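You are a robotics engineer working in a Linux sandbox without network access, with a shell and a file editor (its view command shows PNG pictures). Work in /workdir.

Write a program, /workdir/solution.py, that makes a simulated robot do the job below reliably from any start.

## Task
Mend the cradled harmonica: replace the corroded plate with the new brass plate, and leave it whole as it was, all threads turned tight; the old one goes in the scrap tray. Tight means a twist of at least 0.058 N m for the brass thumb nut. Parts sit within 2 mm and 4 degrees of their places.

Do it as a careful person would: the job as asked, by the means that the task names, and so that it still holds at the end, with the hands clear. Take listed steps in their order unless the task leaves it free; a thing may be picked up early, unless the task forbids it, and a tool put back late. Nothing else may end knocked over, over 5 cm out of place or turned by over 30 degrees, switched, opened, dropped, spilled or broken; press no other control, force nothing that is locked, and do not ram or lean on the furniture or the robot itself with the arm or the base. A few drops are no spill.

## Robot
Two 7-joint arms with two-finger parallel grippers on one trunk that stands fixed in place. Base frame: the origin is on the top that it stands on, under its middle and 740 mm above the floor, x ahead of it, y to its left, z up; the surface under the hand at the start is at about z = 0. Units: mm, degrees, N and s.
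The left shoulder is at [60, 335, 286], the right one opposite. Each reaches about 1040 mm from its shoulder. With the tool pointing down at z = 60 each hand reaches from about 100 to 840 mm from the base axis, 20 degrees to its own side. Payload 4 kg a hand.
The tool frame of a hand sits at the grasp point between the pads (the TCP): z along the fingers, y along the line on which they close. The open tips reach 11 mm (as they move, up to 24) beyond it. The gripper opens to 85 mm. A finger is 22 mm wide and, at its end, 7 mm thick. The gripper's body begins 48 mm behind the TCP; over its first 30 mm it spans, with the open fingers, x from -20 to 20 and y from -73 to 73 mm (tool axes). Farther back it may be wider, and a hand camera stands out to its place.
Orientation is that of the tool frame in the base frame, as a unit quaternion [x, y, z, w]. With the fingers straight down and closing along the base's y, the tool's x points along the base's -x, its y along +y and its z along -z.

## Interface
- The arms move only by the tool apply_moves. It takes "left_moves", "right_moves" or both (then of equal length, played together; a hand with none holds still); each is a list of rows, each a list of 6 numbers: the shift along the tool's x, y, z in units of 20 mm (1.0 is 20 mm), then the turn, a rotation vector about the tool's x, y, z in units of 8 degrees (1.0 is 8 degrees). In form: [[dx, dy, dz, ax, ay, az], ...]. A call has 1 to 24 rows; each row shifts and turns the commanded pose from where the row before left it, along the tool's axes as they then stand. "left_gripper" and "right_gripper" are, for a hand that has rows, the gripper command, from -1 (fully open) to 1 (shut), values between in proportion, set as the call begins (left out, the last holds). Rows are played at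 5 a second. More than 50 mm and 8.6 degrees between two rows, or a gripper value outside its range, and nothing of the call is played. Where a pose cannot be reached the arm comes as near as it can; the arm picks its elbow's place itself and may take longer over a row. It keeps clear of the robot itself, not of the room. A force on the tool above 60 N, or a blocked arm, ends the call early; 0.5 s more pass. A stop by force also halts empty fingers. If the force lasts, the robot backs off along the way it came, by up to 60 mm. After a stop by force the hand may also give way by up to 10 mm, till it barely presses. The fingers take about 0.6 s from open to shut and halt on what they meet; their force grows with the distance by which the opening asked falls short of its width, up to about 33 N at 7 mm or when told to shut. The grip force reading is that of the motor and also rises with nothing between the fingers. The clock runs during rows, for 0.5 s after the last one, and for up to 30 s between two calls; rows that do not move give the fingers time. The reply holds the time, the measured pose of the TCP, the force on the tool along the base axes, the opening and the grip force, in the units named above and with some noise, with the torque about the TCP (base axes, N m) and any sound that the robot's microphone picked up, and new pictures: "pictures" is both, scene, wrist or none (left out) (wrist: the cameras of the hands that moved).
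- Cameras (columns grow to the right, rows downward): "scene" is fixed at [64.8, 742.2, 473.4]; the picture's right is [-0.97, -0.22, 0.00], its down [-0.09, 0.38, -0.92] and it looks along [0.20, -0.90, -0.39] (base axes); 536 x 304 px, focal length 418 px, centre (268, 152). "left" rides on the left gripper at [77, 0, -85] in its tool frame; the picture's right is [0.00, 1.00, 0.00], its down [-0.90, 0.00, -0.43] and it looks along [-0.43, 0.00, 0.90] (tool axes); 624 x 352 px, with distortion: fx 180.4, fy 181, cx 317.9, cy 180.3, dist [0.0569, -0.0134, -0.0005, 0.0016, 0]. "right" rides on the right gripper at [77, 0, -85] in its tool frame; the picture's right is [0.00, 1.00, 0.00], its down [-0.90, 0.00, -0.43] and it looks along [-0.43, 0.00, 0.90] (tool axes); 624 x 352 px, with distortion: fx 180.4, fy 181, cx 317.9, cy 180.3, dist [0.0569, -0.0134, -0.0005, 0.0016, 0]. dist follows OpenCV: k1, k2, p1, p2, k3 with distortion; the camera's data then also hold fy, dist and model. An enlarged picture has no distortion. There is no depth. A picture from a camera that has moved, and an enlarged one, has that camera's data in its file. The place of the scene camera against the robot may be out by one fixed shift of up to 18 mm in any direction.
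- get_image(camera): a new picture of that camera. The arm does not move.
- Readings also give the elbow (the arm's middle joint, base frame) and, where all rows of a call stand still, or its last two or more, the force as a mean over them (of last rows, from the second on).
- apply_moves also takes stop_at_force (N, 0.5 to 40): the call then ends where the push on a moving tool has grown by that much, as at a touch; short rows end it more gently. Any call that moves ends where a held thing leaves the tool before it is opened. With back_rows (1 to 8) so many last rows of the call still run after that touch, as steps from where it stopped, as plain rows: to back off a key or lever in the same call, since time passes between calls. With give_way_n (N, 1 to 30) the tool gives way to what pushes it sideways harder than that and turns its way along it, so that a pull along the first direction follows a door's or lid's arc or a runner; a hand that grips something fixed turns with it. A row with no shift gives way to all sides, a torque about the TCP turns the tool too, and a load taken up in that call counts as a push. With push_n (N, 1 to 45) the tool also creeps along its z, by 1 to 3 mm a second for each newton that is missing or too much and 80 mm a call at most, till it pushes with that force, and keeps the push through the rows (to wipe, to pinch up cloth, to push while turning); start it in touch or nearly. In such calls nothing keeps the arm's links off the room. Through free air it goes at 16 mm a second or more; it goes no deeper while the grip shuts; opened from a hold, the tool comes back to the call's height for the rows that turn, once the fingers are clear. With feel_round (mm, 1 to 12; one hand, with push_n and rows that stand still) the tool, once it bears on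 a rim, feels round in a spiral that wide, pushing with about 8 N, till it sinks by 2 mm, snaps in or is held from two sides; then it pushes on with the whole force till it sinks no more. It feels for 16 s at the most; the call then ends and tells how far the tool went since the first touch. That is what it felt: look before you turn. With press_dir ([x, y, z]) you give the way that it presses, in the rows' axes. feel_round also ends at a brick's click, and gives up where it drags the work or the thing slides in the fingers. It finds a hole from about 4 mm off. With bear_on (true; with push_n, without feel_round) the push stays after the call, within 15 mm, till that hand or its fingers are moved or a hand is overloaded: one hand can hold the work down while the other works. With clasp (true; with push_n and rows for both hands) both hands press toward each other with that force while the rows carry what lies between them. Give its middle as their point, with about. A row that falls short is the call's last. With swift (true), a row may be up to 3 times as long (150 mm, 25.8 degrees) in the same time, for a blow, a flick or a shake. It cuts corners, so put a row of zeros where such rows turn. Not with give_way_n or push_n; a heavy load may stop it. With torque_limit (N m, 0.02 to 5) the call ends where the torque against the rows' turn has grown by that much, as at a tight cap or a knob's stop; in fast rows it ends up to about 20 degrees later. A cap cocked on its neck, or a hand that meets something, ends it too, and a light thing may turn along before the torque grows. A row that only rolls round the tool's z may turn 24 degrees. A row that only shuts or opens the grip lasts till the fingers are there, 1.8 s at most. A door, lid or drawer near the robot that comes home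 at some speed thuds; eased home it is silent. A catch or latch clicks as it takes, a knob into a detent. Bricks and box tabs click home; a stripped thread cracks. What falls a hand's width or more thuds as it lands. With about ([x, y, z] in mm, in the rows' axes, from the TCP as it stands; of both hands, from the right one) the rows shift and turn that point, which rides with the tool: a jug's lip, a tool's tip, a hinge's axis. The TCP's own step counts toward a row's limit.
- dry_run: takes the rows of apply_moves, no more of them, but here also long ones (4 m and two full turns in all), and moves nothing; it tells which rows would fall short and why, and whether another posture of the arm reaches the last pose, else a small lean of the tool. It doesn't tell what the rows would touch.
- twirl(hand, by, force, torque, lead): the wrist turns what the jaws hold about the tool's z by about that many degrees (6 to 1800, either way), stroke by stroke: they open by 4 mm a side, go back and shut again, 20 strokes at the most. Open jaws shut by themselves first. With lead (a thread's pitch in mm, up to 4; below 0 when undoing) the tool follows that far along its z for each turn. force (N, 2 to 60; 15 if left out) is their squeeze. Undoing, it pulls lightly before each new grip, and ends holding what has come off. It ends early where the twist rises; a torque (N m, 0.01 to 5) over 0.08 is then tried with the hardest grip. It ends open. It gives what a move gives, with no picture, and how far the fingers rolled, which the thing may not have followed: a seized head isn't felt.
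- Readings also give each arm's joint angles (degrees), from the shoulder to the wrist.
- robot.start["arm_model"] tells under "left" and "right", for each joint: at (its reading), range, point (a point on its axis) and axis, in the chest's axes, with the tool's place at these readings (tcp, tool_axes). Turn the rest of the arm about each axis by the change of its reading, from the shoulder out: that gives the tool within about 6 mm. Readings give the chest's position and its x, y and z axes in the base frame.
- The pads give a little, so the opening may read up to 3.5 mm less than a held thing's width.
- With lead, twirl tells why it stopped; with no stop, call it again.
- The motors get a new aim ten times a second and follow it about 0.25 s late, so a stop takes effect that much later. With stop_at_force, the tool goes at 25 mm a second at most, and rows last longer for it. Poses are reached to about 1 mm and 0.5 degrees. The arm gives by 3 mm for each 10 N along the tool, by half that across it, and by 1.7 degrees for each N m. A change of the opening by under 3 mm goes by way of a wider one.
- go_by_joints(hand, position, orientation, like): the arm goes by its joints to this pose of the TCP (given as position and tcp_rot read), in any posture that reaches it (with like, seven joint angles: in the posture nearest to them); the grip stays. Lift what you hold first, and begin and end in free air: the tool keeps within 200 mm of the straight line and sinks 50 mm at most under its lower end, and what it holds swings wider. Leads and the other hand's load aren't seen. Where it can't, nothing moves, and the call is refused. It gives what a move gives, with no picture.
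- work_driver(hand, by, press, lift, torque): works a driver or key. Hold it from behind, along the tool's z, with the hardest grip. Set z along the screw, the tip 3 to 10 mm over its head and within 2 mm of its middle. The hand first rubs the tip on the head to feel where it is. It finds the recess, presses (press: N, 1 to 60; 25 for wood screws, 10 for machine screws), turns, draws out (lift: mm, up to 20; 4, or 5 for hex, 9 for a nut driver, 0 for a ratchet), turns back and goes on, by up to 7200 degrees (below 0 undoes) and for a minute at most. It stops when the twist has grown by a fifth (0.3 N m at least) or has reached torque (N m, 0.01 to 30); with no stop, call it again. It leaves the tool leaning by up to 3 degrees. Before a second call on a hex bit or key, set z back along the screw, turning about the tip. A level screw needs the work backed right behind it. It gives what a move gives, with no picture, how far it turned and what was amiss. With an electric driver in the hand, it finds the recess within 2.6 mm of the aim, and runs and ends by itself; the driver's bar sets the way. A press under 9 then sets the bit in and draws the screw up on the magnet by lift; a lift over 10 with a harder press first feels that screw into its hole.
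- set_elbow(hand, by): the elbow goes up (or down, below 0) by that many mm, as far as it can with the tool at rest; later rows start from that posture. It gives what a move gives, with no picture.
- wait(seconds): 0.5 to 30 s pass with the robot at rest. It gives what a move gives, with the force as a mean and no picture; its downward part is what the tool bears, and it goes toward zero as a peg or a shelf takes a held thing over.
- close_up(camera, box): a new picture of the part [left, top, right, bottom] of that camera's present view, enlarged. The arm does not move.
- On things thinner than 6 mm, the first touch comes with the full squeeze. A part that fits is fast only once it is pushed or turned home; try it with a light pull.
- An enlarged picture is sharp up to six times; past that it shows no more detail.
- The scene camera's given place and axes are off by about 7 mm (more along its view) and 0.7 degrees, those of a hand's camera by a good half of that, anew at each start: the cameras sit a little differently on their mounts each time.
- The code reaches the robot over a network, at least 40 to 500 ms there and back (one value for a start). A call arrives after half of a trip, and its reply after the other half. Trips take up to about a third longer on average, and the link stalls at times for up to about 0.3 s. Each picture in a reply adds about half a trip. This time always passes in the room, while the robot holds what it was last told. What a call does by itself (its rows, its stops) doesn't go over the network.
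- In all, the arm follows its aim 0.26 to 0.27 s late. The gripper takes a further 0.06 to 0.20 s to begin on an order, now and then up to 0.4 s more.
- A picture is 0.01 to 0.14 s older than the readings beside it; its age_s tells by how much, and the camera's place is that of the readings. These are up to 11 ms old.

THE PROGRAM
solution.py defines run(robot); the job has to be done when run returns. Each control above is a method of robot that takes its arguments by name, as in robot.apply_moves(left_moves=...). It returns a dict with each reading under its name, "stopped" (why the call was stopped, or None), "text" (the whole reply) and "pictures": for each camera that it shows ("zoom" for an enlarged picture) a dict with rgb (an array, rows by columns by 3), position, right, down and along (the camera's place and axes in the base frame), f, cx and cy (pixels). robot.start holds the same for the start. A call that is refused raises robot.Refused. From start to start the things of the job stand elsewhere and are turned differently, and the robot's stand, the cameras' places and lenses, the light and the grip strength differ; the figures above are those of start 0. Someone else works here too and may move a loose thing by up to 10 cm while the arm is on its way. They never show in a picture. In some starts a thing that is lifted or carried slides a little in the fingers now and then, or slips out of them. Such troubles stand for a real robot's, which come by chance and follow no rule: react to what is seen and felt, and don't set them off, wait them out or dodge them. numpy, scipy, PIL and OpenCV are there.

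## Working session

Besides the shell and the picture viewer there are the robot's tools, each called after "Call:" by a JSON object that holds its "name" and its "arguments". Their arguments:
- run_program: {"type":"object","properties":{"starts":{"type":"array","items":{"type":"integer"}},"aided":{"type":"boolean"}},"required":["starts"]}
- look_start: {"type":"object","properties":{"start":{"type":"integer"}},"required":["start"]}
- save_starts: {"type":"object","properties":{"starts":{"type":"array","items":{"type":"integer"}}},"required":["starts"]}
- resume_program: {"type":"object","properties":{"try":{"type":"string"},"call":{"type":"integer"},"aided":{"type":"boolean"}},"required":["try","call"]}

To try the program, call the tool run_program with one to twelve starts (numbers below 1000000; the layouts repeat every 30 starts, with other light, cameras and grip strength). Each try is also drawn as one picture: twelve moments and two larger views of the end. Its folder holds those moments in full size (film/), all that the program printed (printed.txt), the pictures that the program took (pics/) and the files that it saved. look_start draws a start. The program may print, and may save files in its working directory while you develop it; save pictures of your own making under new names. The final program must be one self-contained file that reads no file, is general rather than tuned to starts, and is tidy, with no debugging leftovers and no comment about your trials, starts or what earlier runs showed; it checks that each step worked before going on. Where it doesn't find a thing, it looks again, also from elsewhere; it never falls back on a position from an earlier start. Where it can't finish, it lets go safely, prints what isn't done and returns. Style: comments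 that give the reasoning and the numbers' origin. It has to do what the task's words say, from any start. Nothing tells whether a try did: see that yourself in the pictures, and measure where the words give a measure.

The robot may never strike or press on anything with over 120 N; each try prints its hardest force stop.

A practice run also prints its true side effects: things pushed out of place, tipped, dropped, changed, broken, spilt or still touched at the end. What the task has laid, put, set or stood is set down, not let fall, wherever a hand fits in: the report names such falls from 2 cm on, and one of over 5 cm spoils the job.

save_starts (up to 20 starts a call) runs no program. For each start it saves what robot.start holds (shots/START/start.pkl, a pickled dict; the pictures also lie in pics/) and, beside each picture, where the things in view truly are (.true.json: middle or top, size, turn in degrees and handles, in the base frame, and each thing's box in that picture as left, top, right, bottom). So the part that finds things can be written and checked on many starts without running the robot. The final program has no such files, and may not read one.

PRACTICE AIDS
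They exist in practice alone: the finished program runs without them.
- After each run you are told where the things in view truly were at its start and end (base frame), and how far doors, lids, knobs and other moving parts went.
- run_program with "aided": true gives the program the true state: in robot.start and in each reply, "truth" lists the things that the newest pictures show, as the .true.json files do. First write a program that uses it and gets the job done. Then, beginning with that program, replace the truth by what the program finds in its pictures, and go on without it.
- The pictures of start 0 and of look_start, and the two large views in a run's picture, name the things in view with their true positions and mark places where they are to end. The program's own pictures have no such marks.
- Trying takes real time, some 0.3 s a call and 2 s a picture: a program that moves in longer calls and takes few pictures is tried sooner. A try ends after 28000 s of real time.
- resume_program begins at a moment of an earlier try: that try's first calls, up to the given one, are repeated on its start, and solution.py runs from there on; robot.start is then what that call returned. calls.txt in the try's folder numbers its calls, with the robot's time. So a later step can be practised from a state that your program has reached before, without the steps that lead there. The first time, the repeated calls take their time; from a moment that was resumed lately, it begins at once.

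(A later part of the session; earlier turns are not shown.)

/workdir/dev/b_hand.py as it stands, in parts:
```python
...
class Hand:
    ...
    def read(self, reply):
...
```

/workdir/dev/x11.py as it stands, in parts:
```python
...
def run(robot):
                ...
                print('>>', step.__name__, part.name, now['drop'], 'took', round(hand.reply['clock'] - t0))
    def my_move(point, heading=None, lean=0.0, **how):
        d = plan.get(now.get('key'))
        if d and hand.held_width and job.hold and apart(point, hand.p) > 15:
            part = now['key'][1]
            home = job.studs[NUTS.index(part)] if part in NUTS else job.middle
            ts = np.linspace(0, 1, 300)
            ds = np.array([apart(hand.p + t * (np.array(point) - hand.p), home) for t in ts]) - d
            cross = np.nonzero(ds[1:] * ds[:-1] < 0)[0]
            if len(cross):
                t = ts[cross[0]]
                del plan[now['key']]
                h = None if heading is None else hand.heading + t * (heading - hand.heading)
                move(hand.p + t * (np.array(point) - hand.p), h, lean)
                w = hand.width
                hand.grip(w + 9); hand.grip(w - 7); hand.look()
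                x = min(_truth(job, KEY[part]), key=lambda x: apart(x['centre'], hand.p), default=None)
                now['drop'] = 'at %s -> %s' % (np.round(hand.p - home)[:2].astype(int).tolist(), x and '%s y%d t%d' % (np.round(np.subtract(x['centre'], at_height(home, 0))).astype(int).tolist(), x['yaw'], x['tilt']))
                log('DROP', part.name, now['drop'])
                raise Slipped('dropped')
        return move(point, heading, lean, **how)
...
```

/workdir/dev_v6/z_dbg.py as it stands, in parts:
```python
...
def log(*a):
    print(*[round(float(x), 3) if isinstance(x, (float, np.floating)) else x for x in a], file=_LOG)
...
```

Call:
{"name": "run_program", "arguments": {"starts": [3,13,28,19,5,7,10,16], "aided": true}}

```text
start 3: the program crashed; ended at 76 s after 46 calls; force stops 0; side effects: none; picture: runs/053_start3/film.png
truly, at the start (base frame, mm): brass plate middle [212.0, -120.0, 18.0], turned -90.0 degrees; wooden comb middle [217.0, 95.0, 33.0], turned -90.0 degrees; silver plate middle [217.0, 95.0, 39.0], turned -90.0 degrees; top cover middle [217.0, 95.0, 43.0], turned -90.0 degrees; brass thumb nut middle [217.0, 22.0, 47.0], turned -90.0 degrees; corroded plate middle [217.0, 95.0, 28.0], turned -90.0 degrees; harp scrap top [317.0, -115.0, 13.0], turned -90.0 degrees; harmonica leaflet middle [514.0, 189.0, 133.0], turned -86.0 degrees; scrap tray middle [317.0, -115.0, 19.0], turned -90.0 degrees; red plug middle [459.0, 468.0, 6.0], turned -90.0 degrees; blue plug middle [459.0, -278.0, 6.0], turned -90.0 degrees; red plug middle [459.0, 514.0, 6.0], turned -90.0 degrees; blue plug middle [459.0, -324.0, 6.0], turned -90.0 degrees; blue patch lead middle [362.0, -301.0, 3.0]; red patch lead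 middle [362.0, 492.0, 3.0]; trackball ball middle [209.0, -282.0, 31.0], turned 83.0 degrees
truly, at the end (base frame, mm): brass plate middle [212.0, -120.0, 18.0], turned -90.0 degrees; wooden comb middle [217.0, 95.0, 33.0], turned -90.0 degrees; silver plate middle [217.0, 95.0, 39.0], turned -90.0 degrees; top cover middle [217.0, 95.0, 43.0], turned -90.0 degrees; brass thumb nut middle [217.0, 168.0, 47.0], turned -90.0 degrees; brass thumb nut middle [217.0, 22.0, 47.0], turned -90.0 degrees; corroded plate middle [217.0, 95.0, 28.0], turned -90.0 degrees; harp scrap top [317.0, -115.0, 13.0], turned -90.0 degrees; repair board middle [262.0, 95.0, 13.0], turned -90.0 degrees; lower cover middle [217.0, 95.0, 34.0], turned -90.0 degrees; scrap tray middle [317.0, -115.0, 19.0], turned -90.0 degrees; harmonica leaflet middle [514.0, 189.0, 133.0], turned -86.0 degrees; red t-shirt middle [347.0, 683.0, 48.0]; white tub middle [325.0, 675.0, 43.0], turned -90.0 degrees; red patch lead middle [362.0, 492.0, 3.0]; red plug middle [459.0, 514.0, 6.0], turned -90.0 degrees
Traceback (most recent call last):
  File "solution.py", line 1526, in run
    job.mend()
    ~~~~~~~~^^
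  File "solution.py", line 1423, in mend
    self.get_ready()
    ~~~~~~~~~~~~~~^^
  File "solution.py", line 929, in get_ready
    return self.touch_board()
           ~~~~~~~~~~~~~~~~^^
  File "solution.py", line 917, in touch_board
    height = self.feel(self.spots[COMB].centre, BOARD + 4, BOARD - 4)
  File "solution.py", line 845, in feel
    self.hand.rise(HOVER)
    ~~~~~~~~~~~~~~^^^^^^^
  File "solution.py", line 557, in rise
    self.move(at_height(self.p, z), step=step)
    ~~~~~~~~~^^^^^^^^^^^^^^^^^^^^^^^^^^^^^^^^^
  File "solution.py", line 1524, in my_move
    return move(point, heading, lean, **how)
  File "solution.py", line 510, in move
    return self.move(point, heading, lean, step, still=still)
           ~~~~~~~~~^^^^^^^^^^^^^^^^^^^^^^^^^^^^^^^^^^^^^^^^^
TypeError: run.<locals>.my_move() takes from 1 to 3 positional arguments but 4 were given

start 13: the program ran to its end; ended at 809 s after 487 calls; force stops 0; side effects: none; picture: runs/053_start13/film.png
truly, at the start (base frame, mm): brass plate middle [262.0, -170.0, 18.0], turned -90.0 degrees; wooden comb middle [267.0, 45.0, 33.0], turned -90.0 degrees; silver plate middle [267.0, 45.0, 39.0], turned -90.0 degrees; top cover middle [267.0, 45.0, 43.0], turned -90.0 degrees; brass thumb nut middle [267.0, 118.0, 47.0], turned -90.0 degrees; brass thumb nut middle [267.0, -28.0, 47.0], turned -90.0 degrees; corroded plate middle [267.0, 45.0, 28.0], turned -90.0 degrees; harp scrap top [367.0, -165.0, 13.0], turned -90.0 degrees; blue plug middle [509.0, -328.0, 6.0], turned -90.0 degrees; blue patch lead middle [412.0, -351.0, 3.0]; blue plug middle [509.0, -373.0, 6.0], turned -90.0 degrees; scrap tray middle [367.0, -165.0, 19.0], turned -90.0 degrees; harmonica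 leaflet middle [557.0, 126.0, 133.0], turned -83.0 degrees; trackball ball middle [227.0, -341.0, 31.0], turned 99.0 degrees; green t-shirt middle [369.0, -539.0, 50.0]; small white dish middle [227.0, -341.0, 10.0], turned -81.0 degrees
truly, at the end (base frame, mm): brass plate middle [267.0, 45.0, 28.0], turned -90.0 degrees; wooden comb middle [267.0, 45.0, 34.0], turned -90.0 degrees; silver plate middle [374.0, 92.0, 16.0], turned -90.0 degrees; top cover middle [374.0, 92.0, 12.0], turned -90.0 degrees; brass thumb nut middle [266.0, 159.0, 15.0], turned 157.0 degrees; brass thumb nut middle [267.0, -69.0, 15.0], turned 157.0 degrees; corroded plate middle [365.0, -169.0, 14.0], turned -90.0 degrees; harp scrap top [366.0, -165.0, 13.0], turned -90.0 degrees; lower cover middle [267.0, 45.0, 34.0], turned -90.0 degrees; repair board middle [312.0, 45.0, 13.0], turned -90.0 degrees; scrap tray middle [366.0, -165.0, 19.0], turned -90.0 degrees; harmonica leaflet middle [557.0, 126.0, 133.0], turned -83.0 degrees; red t-shirt middle [397.0, 633.0, 48.0]; white tub middle [375.0, 625.0, 43.0], turned -90.0 degrees; red patch lead middle [412.0, 442.0, 3.0]; trackball ball middle [227.0, -341.0, 31.0], turned 99.0 degrees
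corroded plate: dropped
>> scrap corroded plate at [36, -89] -> [40, -90, 20] y-90 t1 took 134
brass plate: dropped
>> install brass plate at [-4, -193] -> [-4, -192, 19] y-90 t1 took 162
Stopped: END. Not done: put on the silver plate, put on the top cover, tighten the right nut, tighten the left nut, check on the corroded plate

start 28: the program ran to its end; ended at 909 s after 514 calls; force stops 0; side effects: none; picture: runs/053_start28/film.png
truly, at the start (base frame, mm): brass plate middle [212.0, -70.0, 18.0], turned -90.0 degrees; wooden comb middle [217.0, 145.0, 33.0], turned -90.0 degrees; silver plate middle [217.0, 145.0, 39.0], turned -90.0 degrees; top cover middle [217.0, 145.0, 43.0], turned -90.0 degrees; brass thumb nut middle [217.0, 218.0, 47.0], turned -90.0 degrees; brass thumb nut middle [217.0, 72.0, 47.0], turned -90.0 degrees; corroded plate middle [217.0, 145.0, 28.0], turned -90.0 degrees; harp scrap top [317.0, -65.0, 13.0], turned -90.0 degrees; scrap tray middle [317.0, -65.0, 19.0], turned -90.0 degrees; red plug middle [459.0, 519.0, 6.0], turned -90.0 degrees; red plug middle [459.0, 564.0, 6.0], turned -90.0 degrees; harmonica leaflet middle [513.0, 195.0, 133.0], turned -83.0 degrees; red patch lead middle [362.0, 542.0, 3.0]; blue plug middle [459.0, -228.0, 6.0], turned -90.0 degrees; repair board middle [262.0, 145.0, 13.0], turned -90.0 degrees; lower cover middle [217.0, 145.0, 34.0], turned -90.0 degrees
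truly, at the end (base frame, mm): brass plate middle [217.0, 145.0, 28.0], turned -90.0 degrees; wooden comb middle [217.0, 145.0, 34.0], turned -90.0 degrees; silver plate middle [326.0, 194.0, 16.0], turned -90.0 degrees; top cover middle [326.0, 194.0, 12.0], turned -91.0 degrees; brass thumb nut middle [216.0, 269.0, 15.0], turned 157.0 degrees; brass thumb nut middle [216.0, 35.0, 15.0], turned 158.0 degrees; corroded plate middle [318.0, -67.0, 14.0], turned -91.0 degrees; harp scrap top [317.0, -65.0, 13.0], turned -90.0 degrees; lower cover middle [217.0, 145.0, 34.0], turned -90.0 degrees; repair board middle [262.0, 145.0, 13.0], turned -90.0 degrees; scrap tray middle [317.0, -65.0, 19.0], turned -90.0 degrees; harmonica leaflet middle [513.0, 195.0, 133.0], turned -83.0 degrees; red t-shirt middle [347.0, 733.0, 48.0]; red patch lead middle [362.0, 542.0, 3.0]; white tub middle [325.0, 725.0, 43.0], turned -90.0 degrees; red plug middle [459.0, 564.0, 6.0], turned -90.0 degrees
corroded plate: dropped
>> scrap corroded plate at [68, -149] -> [68, -148, 30] y-91 t0 took 124
brass plate: dropped
>> install brass plate at [-3, -157] -> [-4, -157, 19] y-90 t7 took 228
Stopped: END. Not done: put on the silver plate, put on the top cover, tighten the right nut, tighten the left nut, check on the corroded plate

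start 19: the program ran to its end; ended at 2231 s after 1063 calls; force stops 0; side effects: none; picture: runs/053_start19/film.png
truly, at the start (base frame, mm): brass plate middle [212.0, -120.0, 18.0], turned -90.0 degrees; wooden comb middle [217.0, 95.0, 33.0], turned -90.0 degrees; silver plate middle [217.0, 95.0, 39.0], turned -90.0 degrees; top cover middle [217.0, 95.0, 43.0], turned -90.0 degrees; brass thumb nut middle [217.0, 168.0, 47.0], turned -90.0 degrees; brass thumb nut middle [217.0, 22.0, 47.0], turned -90.0 degrees; corroded plate middle [217.0, 95.0, 28.0], turned -90.0 degrees; harp scrap top [317.0, -115.0, 13.0], turned -90.0 degrees; scrap tray middle [317.0, -115.0, 19.0], turned -90.0 degrees; harmonica leaflet middle [488.0, 171.0, 133.0], turned -91.0 degrees; blue plug middle [459.0, -278.0, 6.0], turned -90.0 degrees; blue patch lead middle [362.0, -301.0, 3.0]; blue plug middle [459.0, -324.0, 6.0], turned -90.0 degrees; red plug middle [459.0, 468.0, 6.0], turned -90.0 degrees; trackball ball middle [231.0, -315.0, 31.0], turned 93.0 degrees; red plug middle [459.0, 514.0, 6.0], turned -90.0 degrees
truly, at the end (base frame, mm): brass plate middle [215.0, -63.0, 19.0], turned -90.0 degrees; wooden comb middle [275.0, 98.0, 14.0], turned -90.0 degrees; silver plate middle [326.0, 145.0, 16.0], turned -90.0 degrees; top cover middle [327.0, 142.0, 12.0], turned -90.0 degrees; brass thumb nut middle [218.0, 214.0, 15.0], turned 157.0 degrees; corroded plate middle [270.0, -41.0, 23.0], turned -97.0 degrees; harp scrap top [317.0, -115.0, 13.0], turned -90.0 degrees; repair board middle [262.0, 95.0, 13.0], turned -90.0 degrees; harmonica leaflet middle [488.0, 171.0, 133.0], turned -91.0 degrees; lower cover middle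 [217.0, 94.0, 34.0], turned -90.0 degrees; scrap tray middle [317.0, -115.0, 19.0], turned -90.0 degrees; red t-shirt middle [347.0, 683.0, 48.0]; white tub middle [325.0, 675.0, 43.0], turned -90.0 degrees; red patch lead middle [362.0, 492.0, 3.0]; red plug middle [459.0, 514.0, 6.0], turned -90.0 degrees; red plug middle [459.0, 468.0, 6.0], turned -90.0 degrees
corroded plate: dropped
corroded plate: the corroded plate isn't to be seen
corroded plate: the corroded plate isn't to be seen
corroded plate: the corroded plate isn't to be seen
corroded plate: the corroded plate isn't to be seen
corroded plate: the corroded plate isn't to be seen
>> scrap corroded plate at [59, -133] -> [52, -135, 23] y-97 t29 took 696
brass plate: dropped
brass plate: the comb isn't to be seen
brass plate: the comb isn't to be seen
brass plate: the comb isn't to be seen
brass plate: the comb isn't to be seen
brass plate: the comb isn't to be seen
>> install brass plate at [-3, -159] -> [-3, -157, 19] y-90 t7 took 1000
Stopped: six tries with the brass plate failed. Not done: put on the brass plate, put on the comb, put on the silver plate, put on the top cover, tighten the right nut, tighten the left nut, check on the corroded plate

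start 5: the program ran to its end; ended at 3944 s after 2080 calls; force stops 0; side effects: none; picture: runs/053_start5/film.png
truly, at the start (base frame, mm): brass plate middle [262.0, -220.0, 18.0], turned -90.0 degrees; wooden comb middle [267.0, -5.0, 33.0], turned -90.0 degrees; silver plate middle [267.0, -5.0, 39.0], turned -90.0 degrees; top cover middle [267.0, -5.0, 43.0], turned -90.0 degrees; brass thumb nut middle [267.0, 68.0, 47.0], turned -90.0 degrees; brass thumb nut middle [267.0, -78.0, 47.0], turned -90.0 degrees; corroded plate middle [267.0, -5.0, 28.0], turned -90.0 degrees; harp scrap top [367.0, -215.0, 13.0], turned -90.0 degrees; harmonica leaflet middle [548.0, -74.0, 133.0], turned -88.0 degrees; scrap tray middle [367.0, -215.0, 19.0], turned -90.0 degrees; blue plug middle [509.0, -378.0, 6.0], turned -90.0 degrees; blue patch lead middle [412.0, -401.0, 3.0]; repair board middle [312.0, -5.0, 13.0], turned -90.0 degrees; blue plug middle [509.0, -423.0, 6.0], turned -90.0 degrees; lower cover middle [267.0, -5.0, 34.0], turned -90.0 degrees; trackball ball middle [283.0, -398.0, 31.0], turned 93.0 degrees
truly, at the end (base frame, mm): brass plate middle [325.0, -4.0, 10.0], turned -91.0 degrees; wooden comb middle [328.0, 31.0, 16.0], turned -92.0 degrees; silver plate middle [327.0, -3.0, 21.0], turned -90.0 degrees; top cover middle [390.0, 43.0, 12.0], turned -97.0 degrees; brass thumb nut middle [267.0, 120.0, 15.0], turned 158.0 degrees; brass thumb nut middle [268.0, -120.0, 15.0], turned 160.0 degrees; corroded plate middle [383.0, -214.0, 14.0], turned -99.0 degrees; harp scrap top [383.0, -211.0, 13.0], turned -99.0 degrees; lower cover middle [267.0, -4.0, 34.0], turned -90.0 degrees; repair board middle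 [312.0, -4.0, 13.0], turned -90.0 degrees; harmonica leaflet middle [548.0, -74.0, 133.0], turned -88.0 degrees; scrap tray middle [383.0, -211.0, 19.0], turned -99.0 degrees; red t-shirt middle [397.0, 583.0, 48.0]; white tub middle [375.0, 575.0, 43.0], turned -90.0 degrees; red patch lead middle [412.0, 392.0, 3.0]; trackball ball middle [283.0, -398.0, 31.0], turned 93.0 degrees
corroded plate: dropped
>> scrap corroded plate at [43, -104] -> [36, -103, 19] y-88 t6 took 332
brass plate: dropped
brass plate: the fingers don't get down beside the brass plate
brass plate: the brass plate can't be got straight into the hand
brass plate: the brass plate can't be got straight into the hand
brass plate: the brass plate can't be got straight into the hand
brass plate: the brass plate can't be got straight into the hand
>> install brass plate at [27, -101] -> [31, -102, 16] y-89 t26 took 3090
Stopped: six tries with the brass plate failed. Not done: put on the brass plate, put on the comb, put on the silver plate, put on the top cover, tighten the right nut, tighten the left nut, check on the corroded plate

start 7: the program ran to its end; ended at 1328 s after 822 calls; force stops 0; side effects: none; picture: runs/053_start7/film.png
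truly, at the start (base frame, mm): brass plate middle [212.0, -120.0, 18.0], turned -90.0 degrees; wooden comb middle [217.0, 95.0, 33.0], turned -90.0 degrees; silver plate middle [217.0, 95.0, 39.0], turned -90.0 degrees; top cover middle [217.0, 95.0, 43.0], turned -90.0 degrees; brass thumb nut middle [217.0, 168.0, 47.0], turned -90.0 degrees; brass thumb nut middle [217.0, 22.0, 47.0], turned -90.0 degrees; corroded plate middle [217.0, 95.0, 28.0], turned -90.0 degrees; harp scrap top [317.0, -115.0, 13.0], turned -90.0 degrees; harmonica leaflet middle [497.0, -12.0, 133.0], turned -90.0 degrees; scrap tray middle [317.0, -115.0, 19.0], turned -90.0 degrees; blue plug middle [459.0, -278.0, 6.0], turned -90.0 degrees; red plug middle [459.0, 469.0, 6.0], turned -90.0 degrees; blue patch lead middle [362.0, -301.0, 3.0]; blue plug middle [459.0, -323.0, 6.0], turned -90.0 degrees; red patch lead middle [362.0, 492.0, 3.0]; red plug middle [459.0, 514.0, 6.0], turned -90.0 degrees
truly, at the end (base frame, mm): brass plate middle [217.0, 96.0, 28.0], turned -90.0 degrees; wooden comb middle [217.0, 96.0, 34.0], turned -90.0 degrees; silver plate middle [260.0, 215.0, 16.0], turned 0.0 degrees; top cover middle [259.0, 215.0, 12.0], turned 0.0 degrees; brass thumb nut middle [324.0, 174.0, 15.0], turned 157.0 degrees; brass thumb nut middle [247.0, -16.0, 15.0], turned 157.0 degrees; corroded plate middle [310.0, -115.0, 14.0], turned -92.0 degrees; harp scrap top [311.0, -115.0, 13.0], turned -94.0 degrees; lower cover middle [217.0, 96.0, 34.0], turned -90.0 degrees; repair board middle [262.0, 95.0, 13.0], turned -90.0 degrees; scrap tray middle [311.0, -115.0, 19.0], turned -94.0 degrees; harmonica leaflet middle [497.0, -12.0, 133.0], turned -90.0 degrees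; red t-shirt middle [347.0, 683.0, 48.0]; white tub middle [325.0, 675.0, 43.0], turned -90.0 degrees; red patch lead middle [362.0, 492.0, 3.0]; red plug middle [459.0, 514.0, 6.0], turned -90.0 degrees
corroded plate: dropped
corroded plate: the fingers don't get down beside the corroded plate
>> scrap corroded plate at [41, -103] -> [45, -104, 20] y-85 t10 took 578
brass plate: dropped
>> install brass plate at [-4, -162] -> [-5, -161, 19] y-90 t6 took 202
Stopped: END. Not done: put on the silver plate, put on the top cover, tighten the right nut, tighten the left nut, check on the corroded plate

start 10: the program ran to its end; ended at 957 s after 546 calls; force stops 0; side effects: none; picture: runs/053_start10/film.png
truly, at the start (base frame, mm): brass plate middle [212.0, -120.0, 18.0], turned -90.0 degrees; wooden comb middle [217.0, 95.0, 33.0], turned -90.0 degrees; silver plate middle [217.0, 95.0, 39.0], turned -90.0 degrees; top cover middle [217.0, 95.0, 43.0], turned -90.0 degrees; brass thumb nut middle [217.0, 168.0, 47.0], turned -90.0 degrees; brass thumb nut middle [217.0, 22.0, 47.0], turned -90.0 degrees; corroded plate middle [217.0, 95.0, 28.0], turned -90.0 degrees; harp scrap top [317.0, -115.0, 13.0], turned -90.0 degrees; harmonica leaflet middle [483.0, 93.0, 133.0], turned -91.0 degrees; scrap tray middle [317.0, -115.0, 19.0], turned -90.0 degrees; blue plug middle [459.0, -278.0, 6.0], turned -90.0 degrees; repair board middle [262.0, 95.0, 13.0], turned -90.0 degrees; lower cover middle [217.0, 95.0, 34.0], turned -90.0 degrees; red plug middle [459.0, 468.0, 6.0], turned -90.0 degrees; blue plug middle [459.0, -324.0, 6.0], turned -90.0 degrees; blue patch lead middle [362.0, -301.0, 3.0]
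truly, at the end (base frame, mm): brass plate middle [217.0, 95.0, 28.0], turned -90.0 degrees; wooden comb middle [217.0, 95.0, 34.0], turned -90.0 degrees; silver plate middle [326.0, 143.0, 16.0], turned -90.0 degrees; top cover middle [326.0, 141.0, 12.0], turned -90.0 degrees; brass thumb nut middle [216.0, 213.0, 15.0], turned 157.0 degrees; brass thumb nut middle [215.0, -17.0, 15.0], turned 157.0 degrees; corroded plate middle [316.0, -118.0, 14.0], turned -91.0 degrees; harp scrap top [316.0, -115.0, 13.0], turned -90.0 degrees; lower cover middle [217.0, 95.0, 34.0], turned -90.0 degrees; repair board middle [262.0, 95.0, 13.0], turned -90.0 degrees; harmonica leaflet middle [483.0, 93.0, 133.0], turned -91.0 degrees; scrap tray middle [316.0, -115.0, 19.0], turned -90.0 degrees; red t-shirt middle [347.0, 683.0, 48.0]; white tub middle [325.0, 675.0, 43.0], turned -90.0 degrees; red patch lead middle [362.0, 492.0, 3.0]; red plug middle [459.0, 514.0, 6.0], turned -90.0 degrees
corroded plate: dropped
>> scrap corroded plate at [38, -99] -> [39, -99, 19] y-89 t1 took 115
brass plate: dropped
>> install brass plate at [-2, -113] -> [-19, -124, 18] y-62 t13 took 295
Stopped: END. Not done: put on the silver plate, put on the top cover, tighten the right nut, tighten the left nut, check on the corroded plate

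start 16: the program ran to its end; ended at 872 s after 440 calls; force stops 0; side effects: none; picture: runs/053_start16/film.png
truly, at the start (base frame, mm): brass plate middle [212.0, -70.0, 18.0], turned -90.0 degrees; wooden comb middle [217.0, 145.0, 33.0], turned -90.0 degrees; silver plate middle [217.0, 145.0, 39.0], turned -90.0 degrees; top cover middle [217.0, 145.0, 43.0], turned -90.0 degrees; brass thumb nut middle [217.0, 218.0, 47.0], turned -90.0 degrees; brass thumb nut middle [217.0, 72.0, 47.0], turned -90.0 degrees; corroded plate middle [217.0, 145.0, 28.0], turned -90.0 degrees; harp scrap top [142.0, 62.0, 10.0], turned 89.0 degrees; harmonica leaflet middle [512.0, 83.0, 133.0], turned -86.0 degrees; red plug middle [459.0, 519.0, 6.0], turned -90.0 degrees; red plug middle [459.0, 564.0, 6.0], turned -90.0 degrees; repair board middle [262.0, 145.0, 13.0], turned -90.0 degrees; red patch lead middle [362.0, 542.0, 3.0]; scrap tray middle [141.0, 62.0, 16.0], turned 89.0 degrees; red t-shirt middle [347.0, 733.0, 48.0]; blue plug middle [459.0, -228.0, 6.0], turned -90.0 degrees
truly, at the end (base frame, mm): brass plate middle [216.0, 146.0, 28.0], turned -90.0 degrees; wooden comb middle [216.0, 146.0, 34.0], turned -90.0 degrees; silver plate middle [324.0, 193.0, 16.0], turned -90.0 degrees; top cover middle [324.0, 193.0, 12.0], turned -90.0 degrees; brass thumb nut middle [216.0, 266.0, 15.0], turned 157.0 degrees; corroded plate middle [139.0, 60.0, 10.0], turned -91.0 degrees; harp scrap top [142.0, 62.0, 10.0], turned 90.0 degrees; lower cover middle [217.0, 146.0, 34.0], turned -90.0 degrees; repair board middle [262.0, 145.0, 13.0], turned -90.0 degrees; scrap tray middle [141.0, 62.0, 16.0], turned 90.0 degrees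; harmonica leaflet middle [512.0, 83.0, 133.0], turned -86.0 degrees; red t-shirt middle [347.0, 733.0, 48.0]; red patch lead middle [362.0, 542.0, 3.0]; white tub middle [325.0, 725.0, 43.0], turned -90.0 degrees; red plug middle [459.0, 564.0, 6.0], turned -90.0 degrees; red plug middle [459.0, 519.0, 6.0], turned -90.0 degrees
brass plate: dropped
>> install brass plate at [-2, -179] -> [-3, -178, 17] y-90 t5 took 226
Stopped: END. Not done: put on the silver plate, put on the top cover, tighten the right nut, tighten the left nut, check on the corroded plate
```

```bash
cd /workdir && sed -i 's/def my_move(point, heading=None, lean=0.0, \*\*how):/def my_move(point, heading=None, lean=0.0, *rest, **how):/; s/return move(point, heading, lean, \*\*how)/return move(point, heading, lean, *rest, **how)/' dev/x11.py && python3 - <<'E'
import re,glob
tot=0
for d in sorted(glob.glob('runs/0[2-9]*_start*/log.txt')):
    L=open(d).read().split('\n')
    grasps=sum(l.startswith('grasp') for l in L); tot+=grasps
    for i,l in enumerate(L):
        if l.startswith('SETBACK') and ('slipped' in l or 'slid' in l):
            g=[j for j in range(i) if L[j].startswith('grasp') or 'pull' in L[j][:5]]
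            rows=[x for x in L[:i] if re.match(r'\s+#\d+ t',x)]
            gi=[j for j in range(i) if L[j].startswith('grasp')]
            def pt(x):
                m=re.search(r't(\d+) n.* (?:p|LEFT) \[([^\]]*)\]',x); return int(m[1]),[round(float(v)) for v in m[2].split()]
            try:
                tg=pt([x for x in L[:gi[-1]] if re.match(r'\s+#\d+ t',x)][-1]) if gi and 'unscrew' not in l else (0,0)
                print(d[5:16].rstrip('/l'), l[8:60].replace('it slipped out of the fingers','OUT')[:34], 'grasp',tg[1], 'dt',pt(rows[-1])[0]-tg[0] if tg[0] else '-', 'at',pt(rows[-1])[1], 'from',pt(rows[-2])[1])
            except Exception as e: print(d,l[:40],'?')
print(tot)
E
```

```text
028_start16 screw_on left nut OUT grasp [214, 265, 35] dt 3 at [215, 265, 44] from [214, 265, 39]
028_start18 park silver plate OUT grasp [217, 146, 58] dt 9 at [306, 184, 70] from [217, 146, 72]
028_start18 screw_on left nut the left nut has grasp [215, 266, 35] dt 40 at [217, 126, 78] from [216, 126, 82]
028_start27 install brass plate OUT grasp [213, -120, 36] dt 10 at [215, 10, 72] from [212, -120, 72]
033_start34 install top cover OUT grasp [327, 146, 33] dt 13 at [217, 92, 79] from [219, 72, 77]
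033_start34 install top cover OUT grasp [328, 142, 33] dt 9 at [290, 117, 76] from [327, 141, 76]
035_start15 install comb the comb has slid in  grasp [270, 98, 35] dt 7 at [216, 73, 78] from [270, 98, 77]
035_start15 install top cover OUT grasp [324, 141, 33] dt 5 at [323, 140, 77] from [323, 140, 38]
035_start20 park top cover OUT grasp [216, 96, 64] dt 8 at [263, 117, 75] from [216, 96, 76]
035_start21 park top cover OUT grasp [218, 95, 64] dt 9 at [256, 111, 76] from [218, 95, 77]
037_start21 park top cover OUT grasp [218, 95, 64] dt 2 at [218, 94, 71] from [218, 95, 64]
038_start26 unscrew right nut OUT grasp 0 dt - at [216, -17, 81] from [216, 22, 81]
044_start26 take brass plate OUT grasp [211, -119, 36] dt 5 at [212, -119, 70] from [211, -119, 39]
044_start26 take brass plate OUT grasp [209, -120, 36] dt 6 at [208, -120, 72] from [208, -120, 41]
044_start26 take brass plate OUT grasp [275, 88, 35] dt 4 at [275, 88, 79] from [275, 89, 40]
046_start13 unscrew right nut OUT grasp 0 dt - at [266, -28, 80] from [266, -28, 76]
046_start26 park silver plate OUT grasp [216, 95, 58] dt 11 at [273, 110, 73] from [215, 73, 74]
046_start26 install brass plate the brass plat grasp [271, 94, 38] dt 7 at [218, 65, 74] from [271, 94, 73]
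046_start26 install brass plate OUT grasp [272, 95, 38] dt 4 at [272, 96, 72] from [272, 95, 42]
046_start28 park silver plate OUT grasp [215, 141, 66] dt 7 at [243, 153, 72] from [216, 142, 72]
049_start13 park top cover OUT grasp [266, 45, 64] dt 12 at [359, 83, 76] from [267, 25, 76]
050_start21 unscrew right nut OUT grasp 0 dt - at [218, -17, 82] from [218, 22, 83]
050_start26 scrap corroded plate OUT grasp [217, 95, 49] dt 26 at [313, -118, 49] from [313, -118, 55]
050_start26 install comb the comb has slid in  grasp [270, 101, 34] dt 7 at [216, 75, 80] from [270, 102, 78]
052_start13 scrap corroded plate OUT grasp [339, -118, 50] dt 11 at [323, 11, 80] from [339, -118, 80]
052_start13 install brass plate OUT grasp [261, -169, 36] dt 10 at [262, -106, 77] from [260, -170, 77]
052_start28 screw_on left nut OUT grasp [216, 271, 38] dt 8 at [217, 269, 81] from [215, 271, 41]
1047
```

```bash
cd /workdir && for s in 5; do echo "== $s"; n=$(grep -n "DROP brass" runs/053_start$s/log.txt | head -1 | cut -d: -f1); sed -n "$n,\$p" runs/053_start$s/log.txt | grep -E "^(SETBACK|DROP|RAKE|TOPPLE|measure|overlap|grasp|set down|in tray|TRUE)" | cut -c1-130 | sed -E 's/ span.*//' | head -64; done
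```

```text
== 5
DROP brass plate at [27, -101] -> [31, -102, 16] y-89 t26
SETBACK install brass plate dropped
TRUE brasp [299, -106, 16] y-89 t26 z[9, 24] | woodc [326, -4, 14] y-89 t0 z[9, 19]
measure brass plate [ 300.54 -106.14   15.  ] 90.869 0.217
overlap 0.0 0.217 5.202
grasp brass plate 23.7 shift [ 0.51 -0.37 20.5 ] lean 0
measure brass plate [ 303.63 -106.14   13.76] 92.38 -1.238
overlap -6.868 33.762 2.178
grasp brass plate 23.0 shift [-7.8   0.33 24.88] lean 35
RAKE
TRUE brasp [308, -85, 10] y-84 t0 z[9, 11] | corrp [379, -215, 14] y-97 t0 z[13, 15] | scrat [379, -212, 19] y-97 t0 z[9, 29] | wo
measure brass plate [308.68 -84.57   9.1 ] 95.975 0.2
overlap -6.868 35.2 -6.148
RAKE
TRUE brasn [267, 120, 14] y158 t0 z[9, 20] | brasn [268, -120, 14] y160 t0 z[9, 20] | brasp [308, -80, 10] y-84 t0 z[9, 10] | corr
measure brass plate [308.82 -79.76   8.41] 96.015 -0.126
overlap 28.132 35 -14.024
RAKE
TRUE brasp [308, -76, 10] y-84 t0 z[9, 10]
measure brass plate [308.43 -75.65   9.06] 96.009 0.45
overlap -41.868 35 2.276
grasp brass plate 24.5 shift [-42.48  -0.93  26.9 ] lean 35
RAKE
TRUE brasn [267, 120, 15] y158 t0 z[9, 20] | brasn [268, -120, 15] y160 t0 z[9, 20] | brasp [308, -66, 10] y-84 t0 z[9, 11] | corr
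measure brass plate [308.32 -66.07   8.65] 95.691 0.053
overlap -6.868 35 -8.424
RAKE
TRUE brasn [267, 120, 14] y158 t0 z[9, 20] | brasn [268, -120, 14] y160 t0 z[9, 20] | brasp [308, -57, 10] y-84 t0 z[9, 10] | corr
measure brass plate [309.09 -57.28   8.38] 96.247 -0.122
overlap -6.868 35 -8.124
RAKE
TRUE brasp [308, -51, 10] y-84 t0 z[9, 10]
measure brass plate [309.06 -50.64   8.89] 96.226 -0.246
overlap -6.868 35 -8.024
RAKE
TRUE brasp [308, -47, 10] y-84 t0 z[9, 10] | woodc [333, 0, 14] y-84 t0 z[9, 19]
measure brass plate [309.01 -46.62   8.67] 96.091 -0.28
overlap 28.132 35 -14.524
RAKE
TRUE brasp [307, -34, 10] y-85 t0 z[9, 10] | lowec [268, -4, 35] y-90 t6 z[21, 50] | woodc [333, 5, 14] y-85 t0 z[9, 19]
measure brass plate [307.69 -33.53   8.73] 95.214 0.0
overlap -6.868 35 -7.924
RAKE
TRUE brasp [305, 0, 10] y-86 t0 z[9, 10] | lowec [267, -4, 34] y-90 t0 z[21, 47] | woodc [333, 17, 14] y-86 t0 z[9, 19]
measure brass plate [305.67   0.65   8.73] 93.86 -0.029
overlap -6.868 35 -9.924
RAKE
TRUE brasn [267, 120, 15] y158 t0 z[9, 20] | brasn [268, -120, 15] y160 t0 z[9, 20] | brasp [300, 0, 10] y-90 t0 z[9, 11] | corrp 
measure brass plate [311.98   3.18  13.62] 99.342 -4.026
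measure brass plate [300.54   0.26   8.56] 89.821 -0.046
overlap -6.868 35 -15.724
RAKE
TRUE brasp [303, -28, 10] y-93 t0 z[9, 11] | silvp [379, 43, 16] y-92 t0 z[15, 17] | topc [379, 44, 12] y-91 t0 z[9, 15] | woodc [
measure brass plate [303.11 -28.94   8.52] 87.305 -0.211
overlap -6.868 35 -10.224
RAKE
TRUE brasp [306, 22, 10] y-87 t0 z[9, 11] | silvp [381, 43, 16] y-93 t0 z[15, 17] | woodc [329, 38, 15] y-107 t2 z[9, 22]
measure brass plate [307.01  22.58   8.77] 93.536 -0.163
overlap -6.868 35 -9.624
RAKE
TRUE brasp [310, -17, 10] y-91 t0 z[9, 10] | lowec [267, -5, 34] y-90 t0 z[21, 48] | silvp [384, 42, 16] y-95 t0 z[15, 17] | topc 
measure brass plate [311.22 -17.06   8.35] 88.99 -0.038
overlap -6.868 35 -8.624
RAKE
```

```bash
cd /workdir && n=$(grep -n "DROP corr" runs/053_start19/log.txt | head -1 | cut -d: -f1); sed -n "$n,\$p" runs/053_start19/log.txt | grep -E "^(SETBACK|DROP|RAKE|TOPPLE|measure|hole|boxes|  #[0-9]+ close)" | cut -c1-110 | head -24; n=$(grep -n "DROP brass" runs/053_start19/log.txt | head -1 | cut -d: -f1); sed -n "$n,\$p" runs/053_start19/log.txt | grep -E "^(SETBACK|DROP|RAKE|TOPPLE|measure|hole|  #[0-9]+ close)" | cut -c1-110 | head -18; ls runs/053_start19/pics | grep png | tr '\n' ' ' | cut -c1-1200
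```

```text
DROP corroded plate at [59, -133] -> [52, -135, 23] y-97 t29
SETBACK scrap corroded plate dropped
boxes red [('0.93', array([ 317.12, -117.33,   29.  ]), 89.0)]
boxes olive [('0.19', array([ 332.72, -102.93,   15.  ]), 89.0)]
  #302 close_up [268, 42, 372, 125]
hole score 0.72 at None from [ 278.03 -111.59   10.8 ]
boxes olive [('0.63', array([ 214.8, -116.6,   28. ]), 90.0), ('0.67', array([271.2, -39.8,  28. ]), 83.0), ('
  #306 close_up [268, 35, 372, 128]
hole score 0.81 at [ 261.11 -112.87   13.  ] from [ 262.31 -112.25   29.8 ]
  #308 close_up [175, 40, 279, 126]
hole score 0.72 at [ 261.02 -114.82   13.  ] from [ 260.38 -112.56   -3.  ]
  #310 close_up [271, 34, 375, 129]
hole score 0.74 at [279.61  31.79  22.  ] from [280.    31.83  29.8 ]
  #312 close_up [169, 32, 276, 124]
hole score 0.72 at None from [279.05  32.37   6.  ]
  #314 close_up [267, 40, 371, 127]
hole score 0.72 at None from [ 212.32 -140.63   13.8 ]
  #317 close_up [268, 41, 372, 126]
hole score 0.72 at None from [ 214.46 -212.26   13.8 ]
boxes olive [('0.65', array([272.2 , -39.53,  12.  ]), 83.0), ('0.44', array([ 215.4, -115.4,   28. ]), 90.0),
  #322 close_up [269, 39, 373, 125]
hole score 0.78 at [ 261.52 -112.57   13.  ] from [ 263.3  -111.98   13.8 ]
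  #324 close_up [174, 31, 278, 120]
hole score 0.72 at None from [ 261.5  -112.31   -3.  ]
DROP brass plate at [-3, -159] -> [-3, -157, 19] y-90 t7
SETBACK install brass plate dropped
  #603 close_up [270, 0, 374, 100]
  #605 close_up [272, 0, 376, 104]
  #607 close_up [268, 16, 372, 136]
hole score 0.97 at [ 215.95 -135.4    10.8 ] from [ 215.2 -137.5   10.8]
  #609 close_up [175, 16, 281, 137]
hole score 0.96 at [ 214.72 -136.67    6.8 ] from [ 216.02 -134.77   -5.2 ]
  #611 close_up [266, 19, 370, 138]
hole score 0.92 at [215.63   9.6   22.  ] from [215.61  10.49  10.8 ]
  #613 close_up [166, 13, 279, 142]
hole score 0.91 at [215.33   9.18  26.  ] from [215.47   9.75   6.  ]
measure brass plate [215.94 -63.1   17.36] 90.114 6.411 span 145.733 dots [0.84 0.03]
  #615 close_up [268, 19, 373, 143]
hole score 0.78 at [279.45  31.15  31.  ] from [273.95  26.37  19.  ]
  #617 close_up [153, 31, 266, 129]
hole score 0.72 at None from [280.02  32.34  15.  ]
  #621 close_up [274, 22, 386, 136]
000_left.png 000_right.png 000_scene.png 006_right.png 009_right.png 011_zoom.png 013_zoom.png 016_zoom.png 020_zoom.png 022_zoom.png 025_zoom.png 028_zoom.png 032_zoom.png 035_zoom.png 038_zoom.png 042_right.png 045_zoom.png 059_zoom.png 063_zoom.png 1000_zoom.png 1003_right.png 1005_zoom.png 1007_zoom.png 1009_zoom.png 1011_zoom.png 1013_zoom.png 1015_zoom.png 1017_zoom.png 1020_right.png 1022_zoom.png 1024_zoom.png 1026_zoom.png 1028_zoom.png 1030_zoom.png 1032_zoom.png 1034_zoom.png 1036_zoom.png 1038_zoom.png 1040_zoom.png 1042_zoom.png 1044_zoom.png 1046_zoom.png 1048_zoom.png 1051_zoom.png 1053_zoom.png 1055_zoom.png 1057_zoom.png 1059_right.png 1061_zoom.png 1063_zoom.png 1065_zoom.png 1067_zoom.png 1069_zoom.png 1071_zoom.png 1073_zoom.png 1075_zoom.png 1077_right.png 1079_zoom.png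 1081_zoom.png 1083_zoom.png 1085_zoom.png 1087_zoom.png 1089_zoom.png 1091_zoom.png 1093_zoom.png 1095_zoom.png 1097_zoom.png 1100_right.png 1102_zoom.png 1104_zoom.png 1107_zoom.png 1109_zoom.png 1111_right.png 1113_zoom.png 1115_zoom.png 1117_zoom.png 1119_zoom.png 1121_zoom.png 1123_zoom.png 1125_zoom.png 1127_zoom.png 1129_zoom.png 1131_zoom.png 122_zoom.png 126_zoom.png 193_zoom.png 197_zoo
```

```bash
cd /workdir; ls; ls dev; wc -l dev/*.py; cat build.sh; cat lg.sh
```

```text
__pycache__
build.sh
crop.py
dev
dev_v1
dev_v2
dev_v3
dev_v4
dev_v5
dev_v6
ends.sh
lg.sh
mont.py
pics
runs
shots
solution.py
start0
truths.py
a_vision.py
b_hand.py
c_job.py
e1.py
e10.py
e11.py
e12.py
e13.py
e2.py
e3.py
e4.py
e5.py
e6.py
e7.py
e8.py
e9.py
lib0.py
lib1.py
lib2.py
load.py
t1.py
t2.py
t3.py
vis.py
x1.py
x10.py
x11.py
x12.py
x13.py
x2.py
x3.py
x4.py
x5.py
x6.py
x7.py
x8.py
x9.py
z_dbg.py
   404 dev/a_vision.py
   234 dev/b_hand.py
   802 dev/c_job.py
    21 dev/e1.py
   112 dev/e10.py
    43 dev/e11.py
    23 dev/e12.py
    20 dev/e13.py
    29 dev/e2.py
    19 dev/e3.py
    14 dev/e4.py
    15 dev/e5.py
    10 dev/e6.py
    21 dev/e7.py
    19 dev/e8.py
    20 dev/e9.py
    37 dev/lib0.py
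   107 dev/lib1.py
    73 dev/lib2.py
     5 dev/load.py
    20 dev/t1.py
    12 dev/t2.py
    13 dev/t3.py
    94 dev/vis.py
    49 dev/x1.py
    38 dev/x10.py
    51 dev/x11.py
    38 dev/x12.py
    20 dev/x13.py
    69 dev/x2.py
    41 dev/x3.py
    41 dev/x4.py
    45 dev/x5.py
    46 dev/x6.py
    15 dev/x7.py
    41 dev/x8.py
    34 dev/x9.py
    41 dev/z_dbg.py
  2736 total
#!/bin/bash
cd /workdir
if [ "$1" = final ]; then cat dev/a_vision.py dev/b_hand.py dev/c_job.py | grep -v '#dbg$' > solution.py
else cat dev/a_vision.py dev/b_hand.py dev/c_job.py dev/z_dbg.py $1 > solution.py; fi
python3 -m py_compile solution.py && echo built
#!/bin/bash
# summary of a run's log
for d in "$@"; do echo "== $d"; grep -E "${P:-SETBACK|JUMP|measure|twirl|felt|^fit|overlap|set down|in tray|nut foot|tray sides|touch}" $d/log.txt | cut -c1-${W:-170}; done
```

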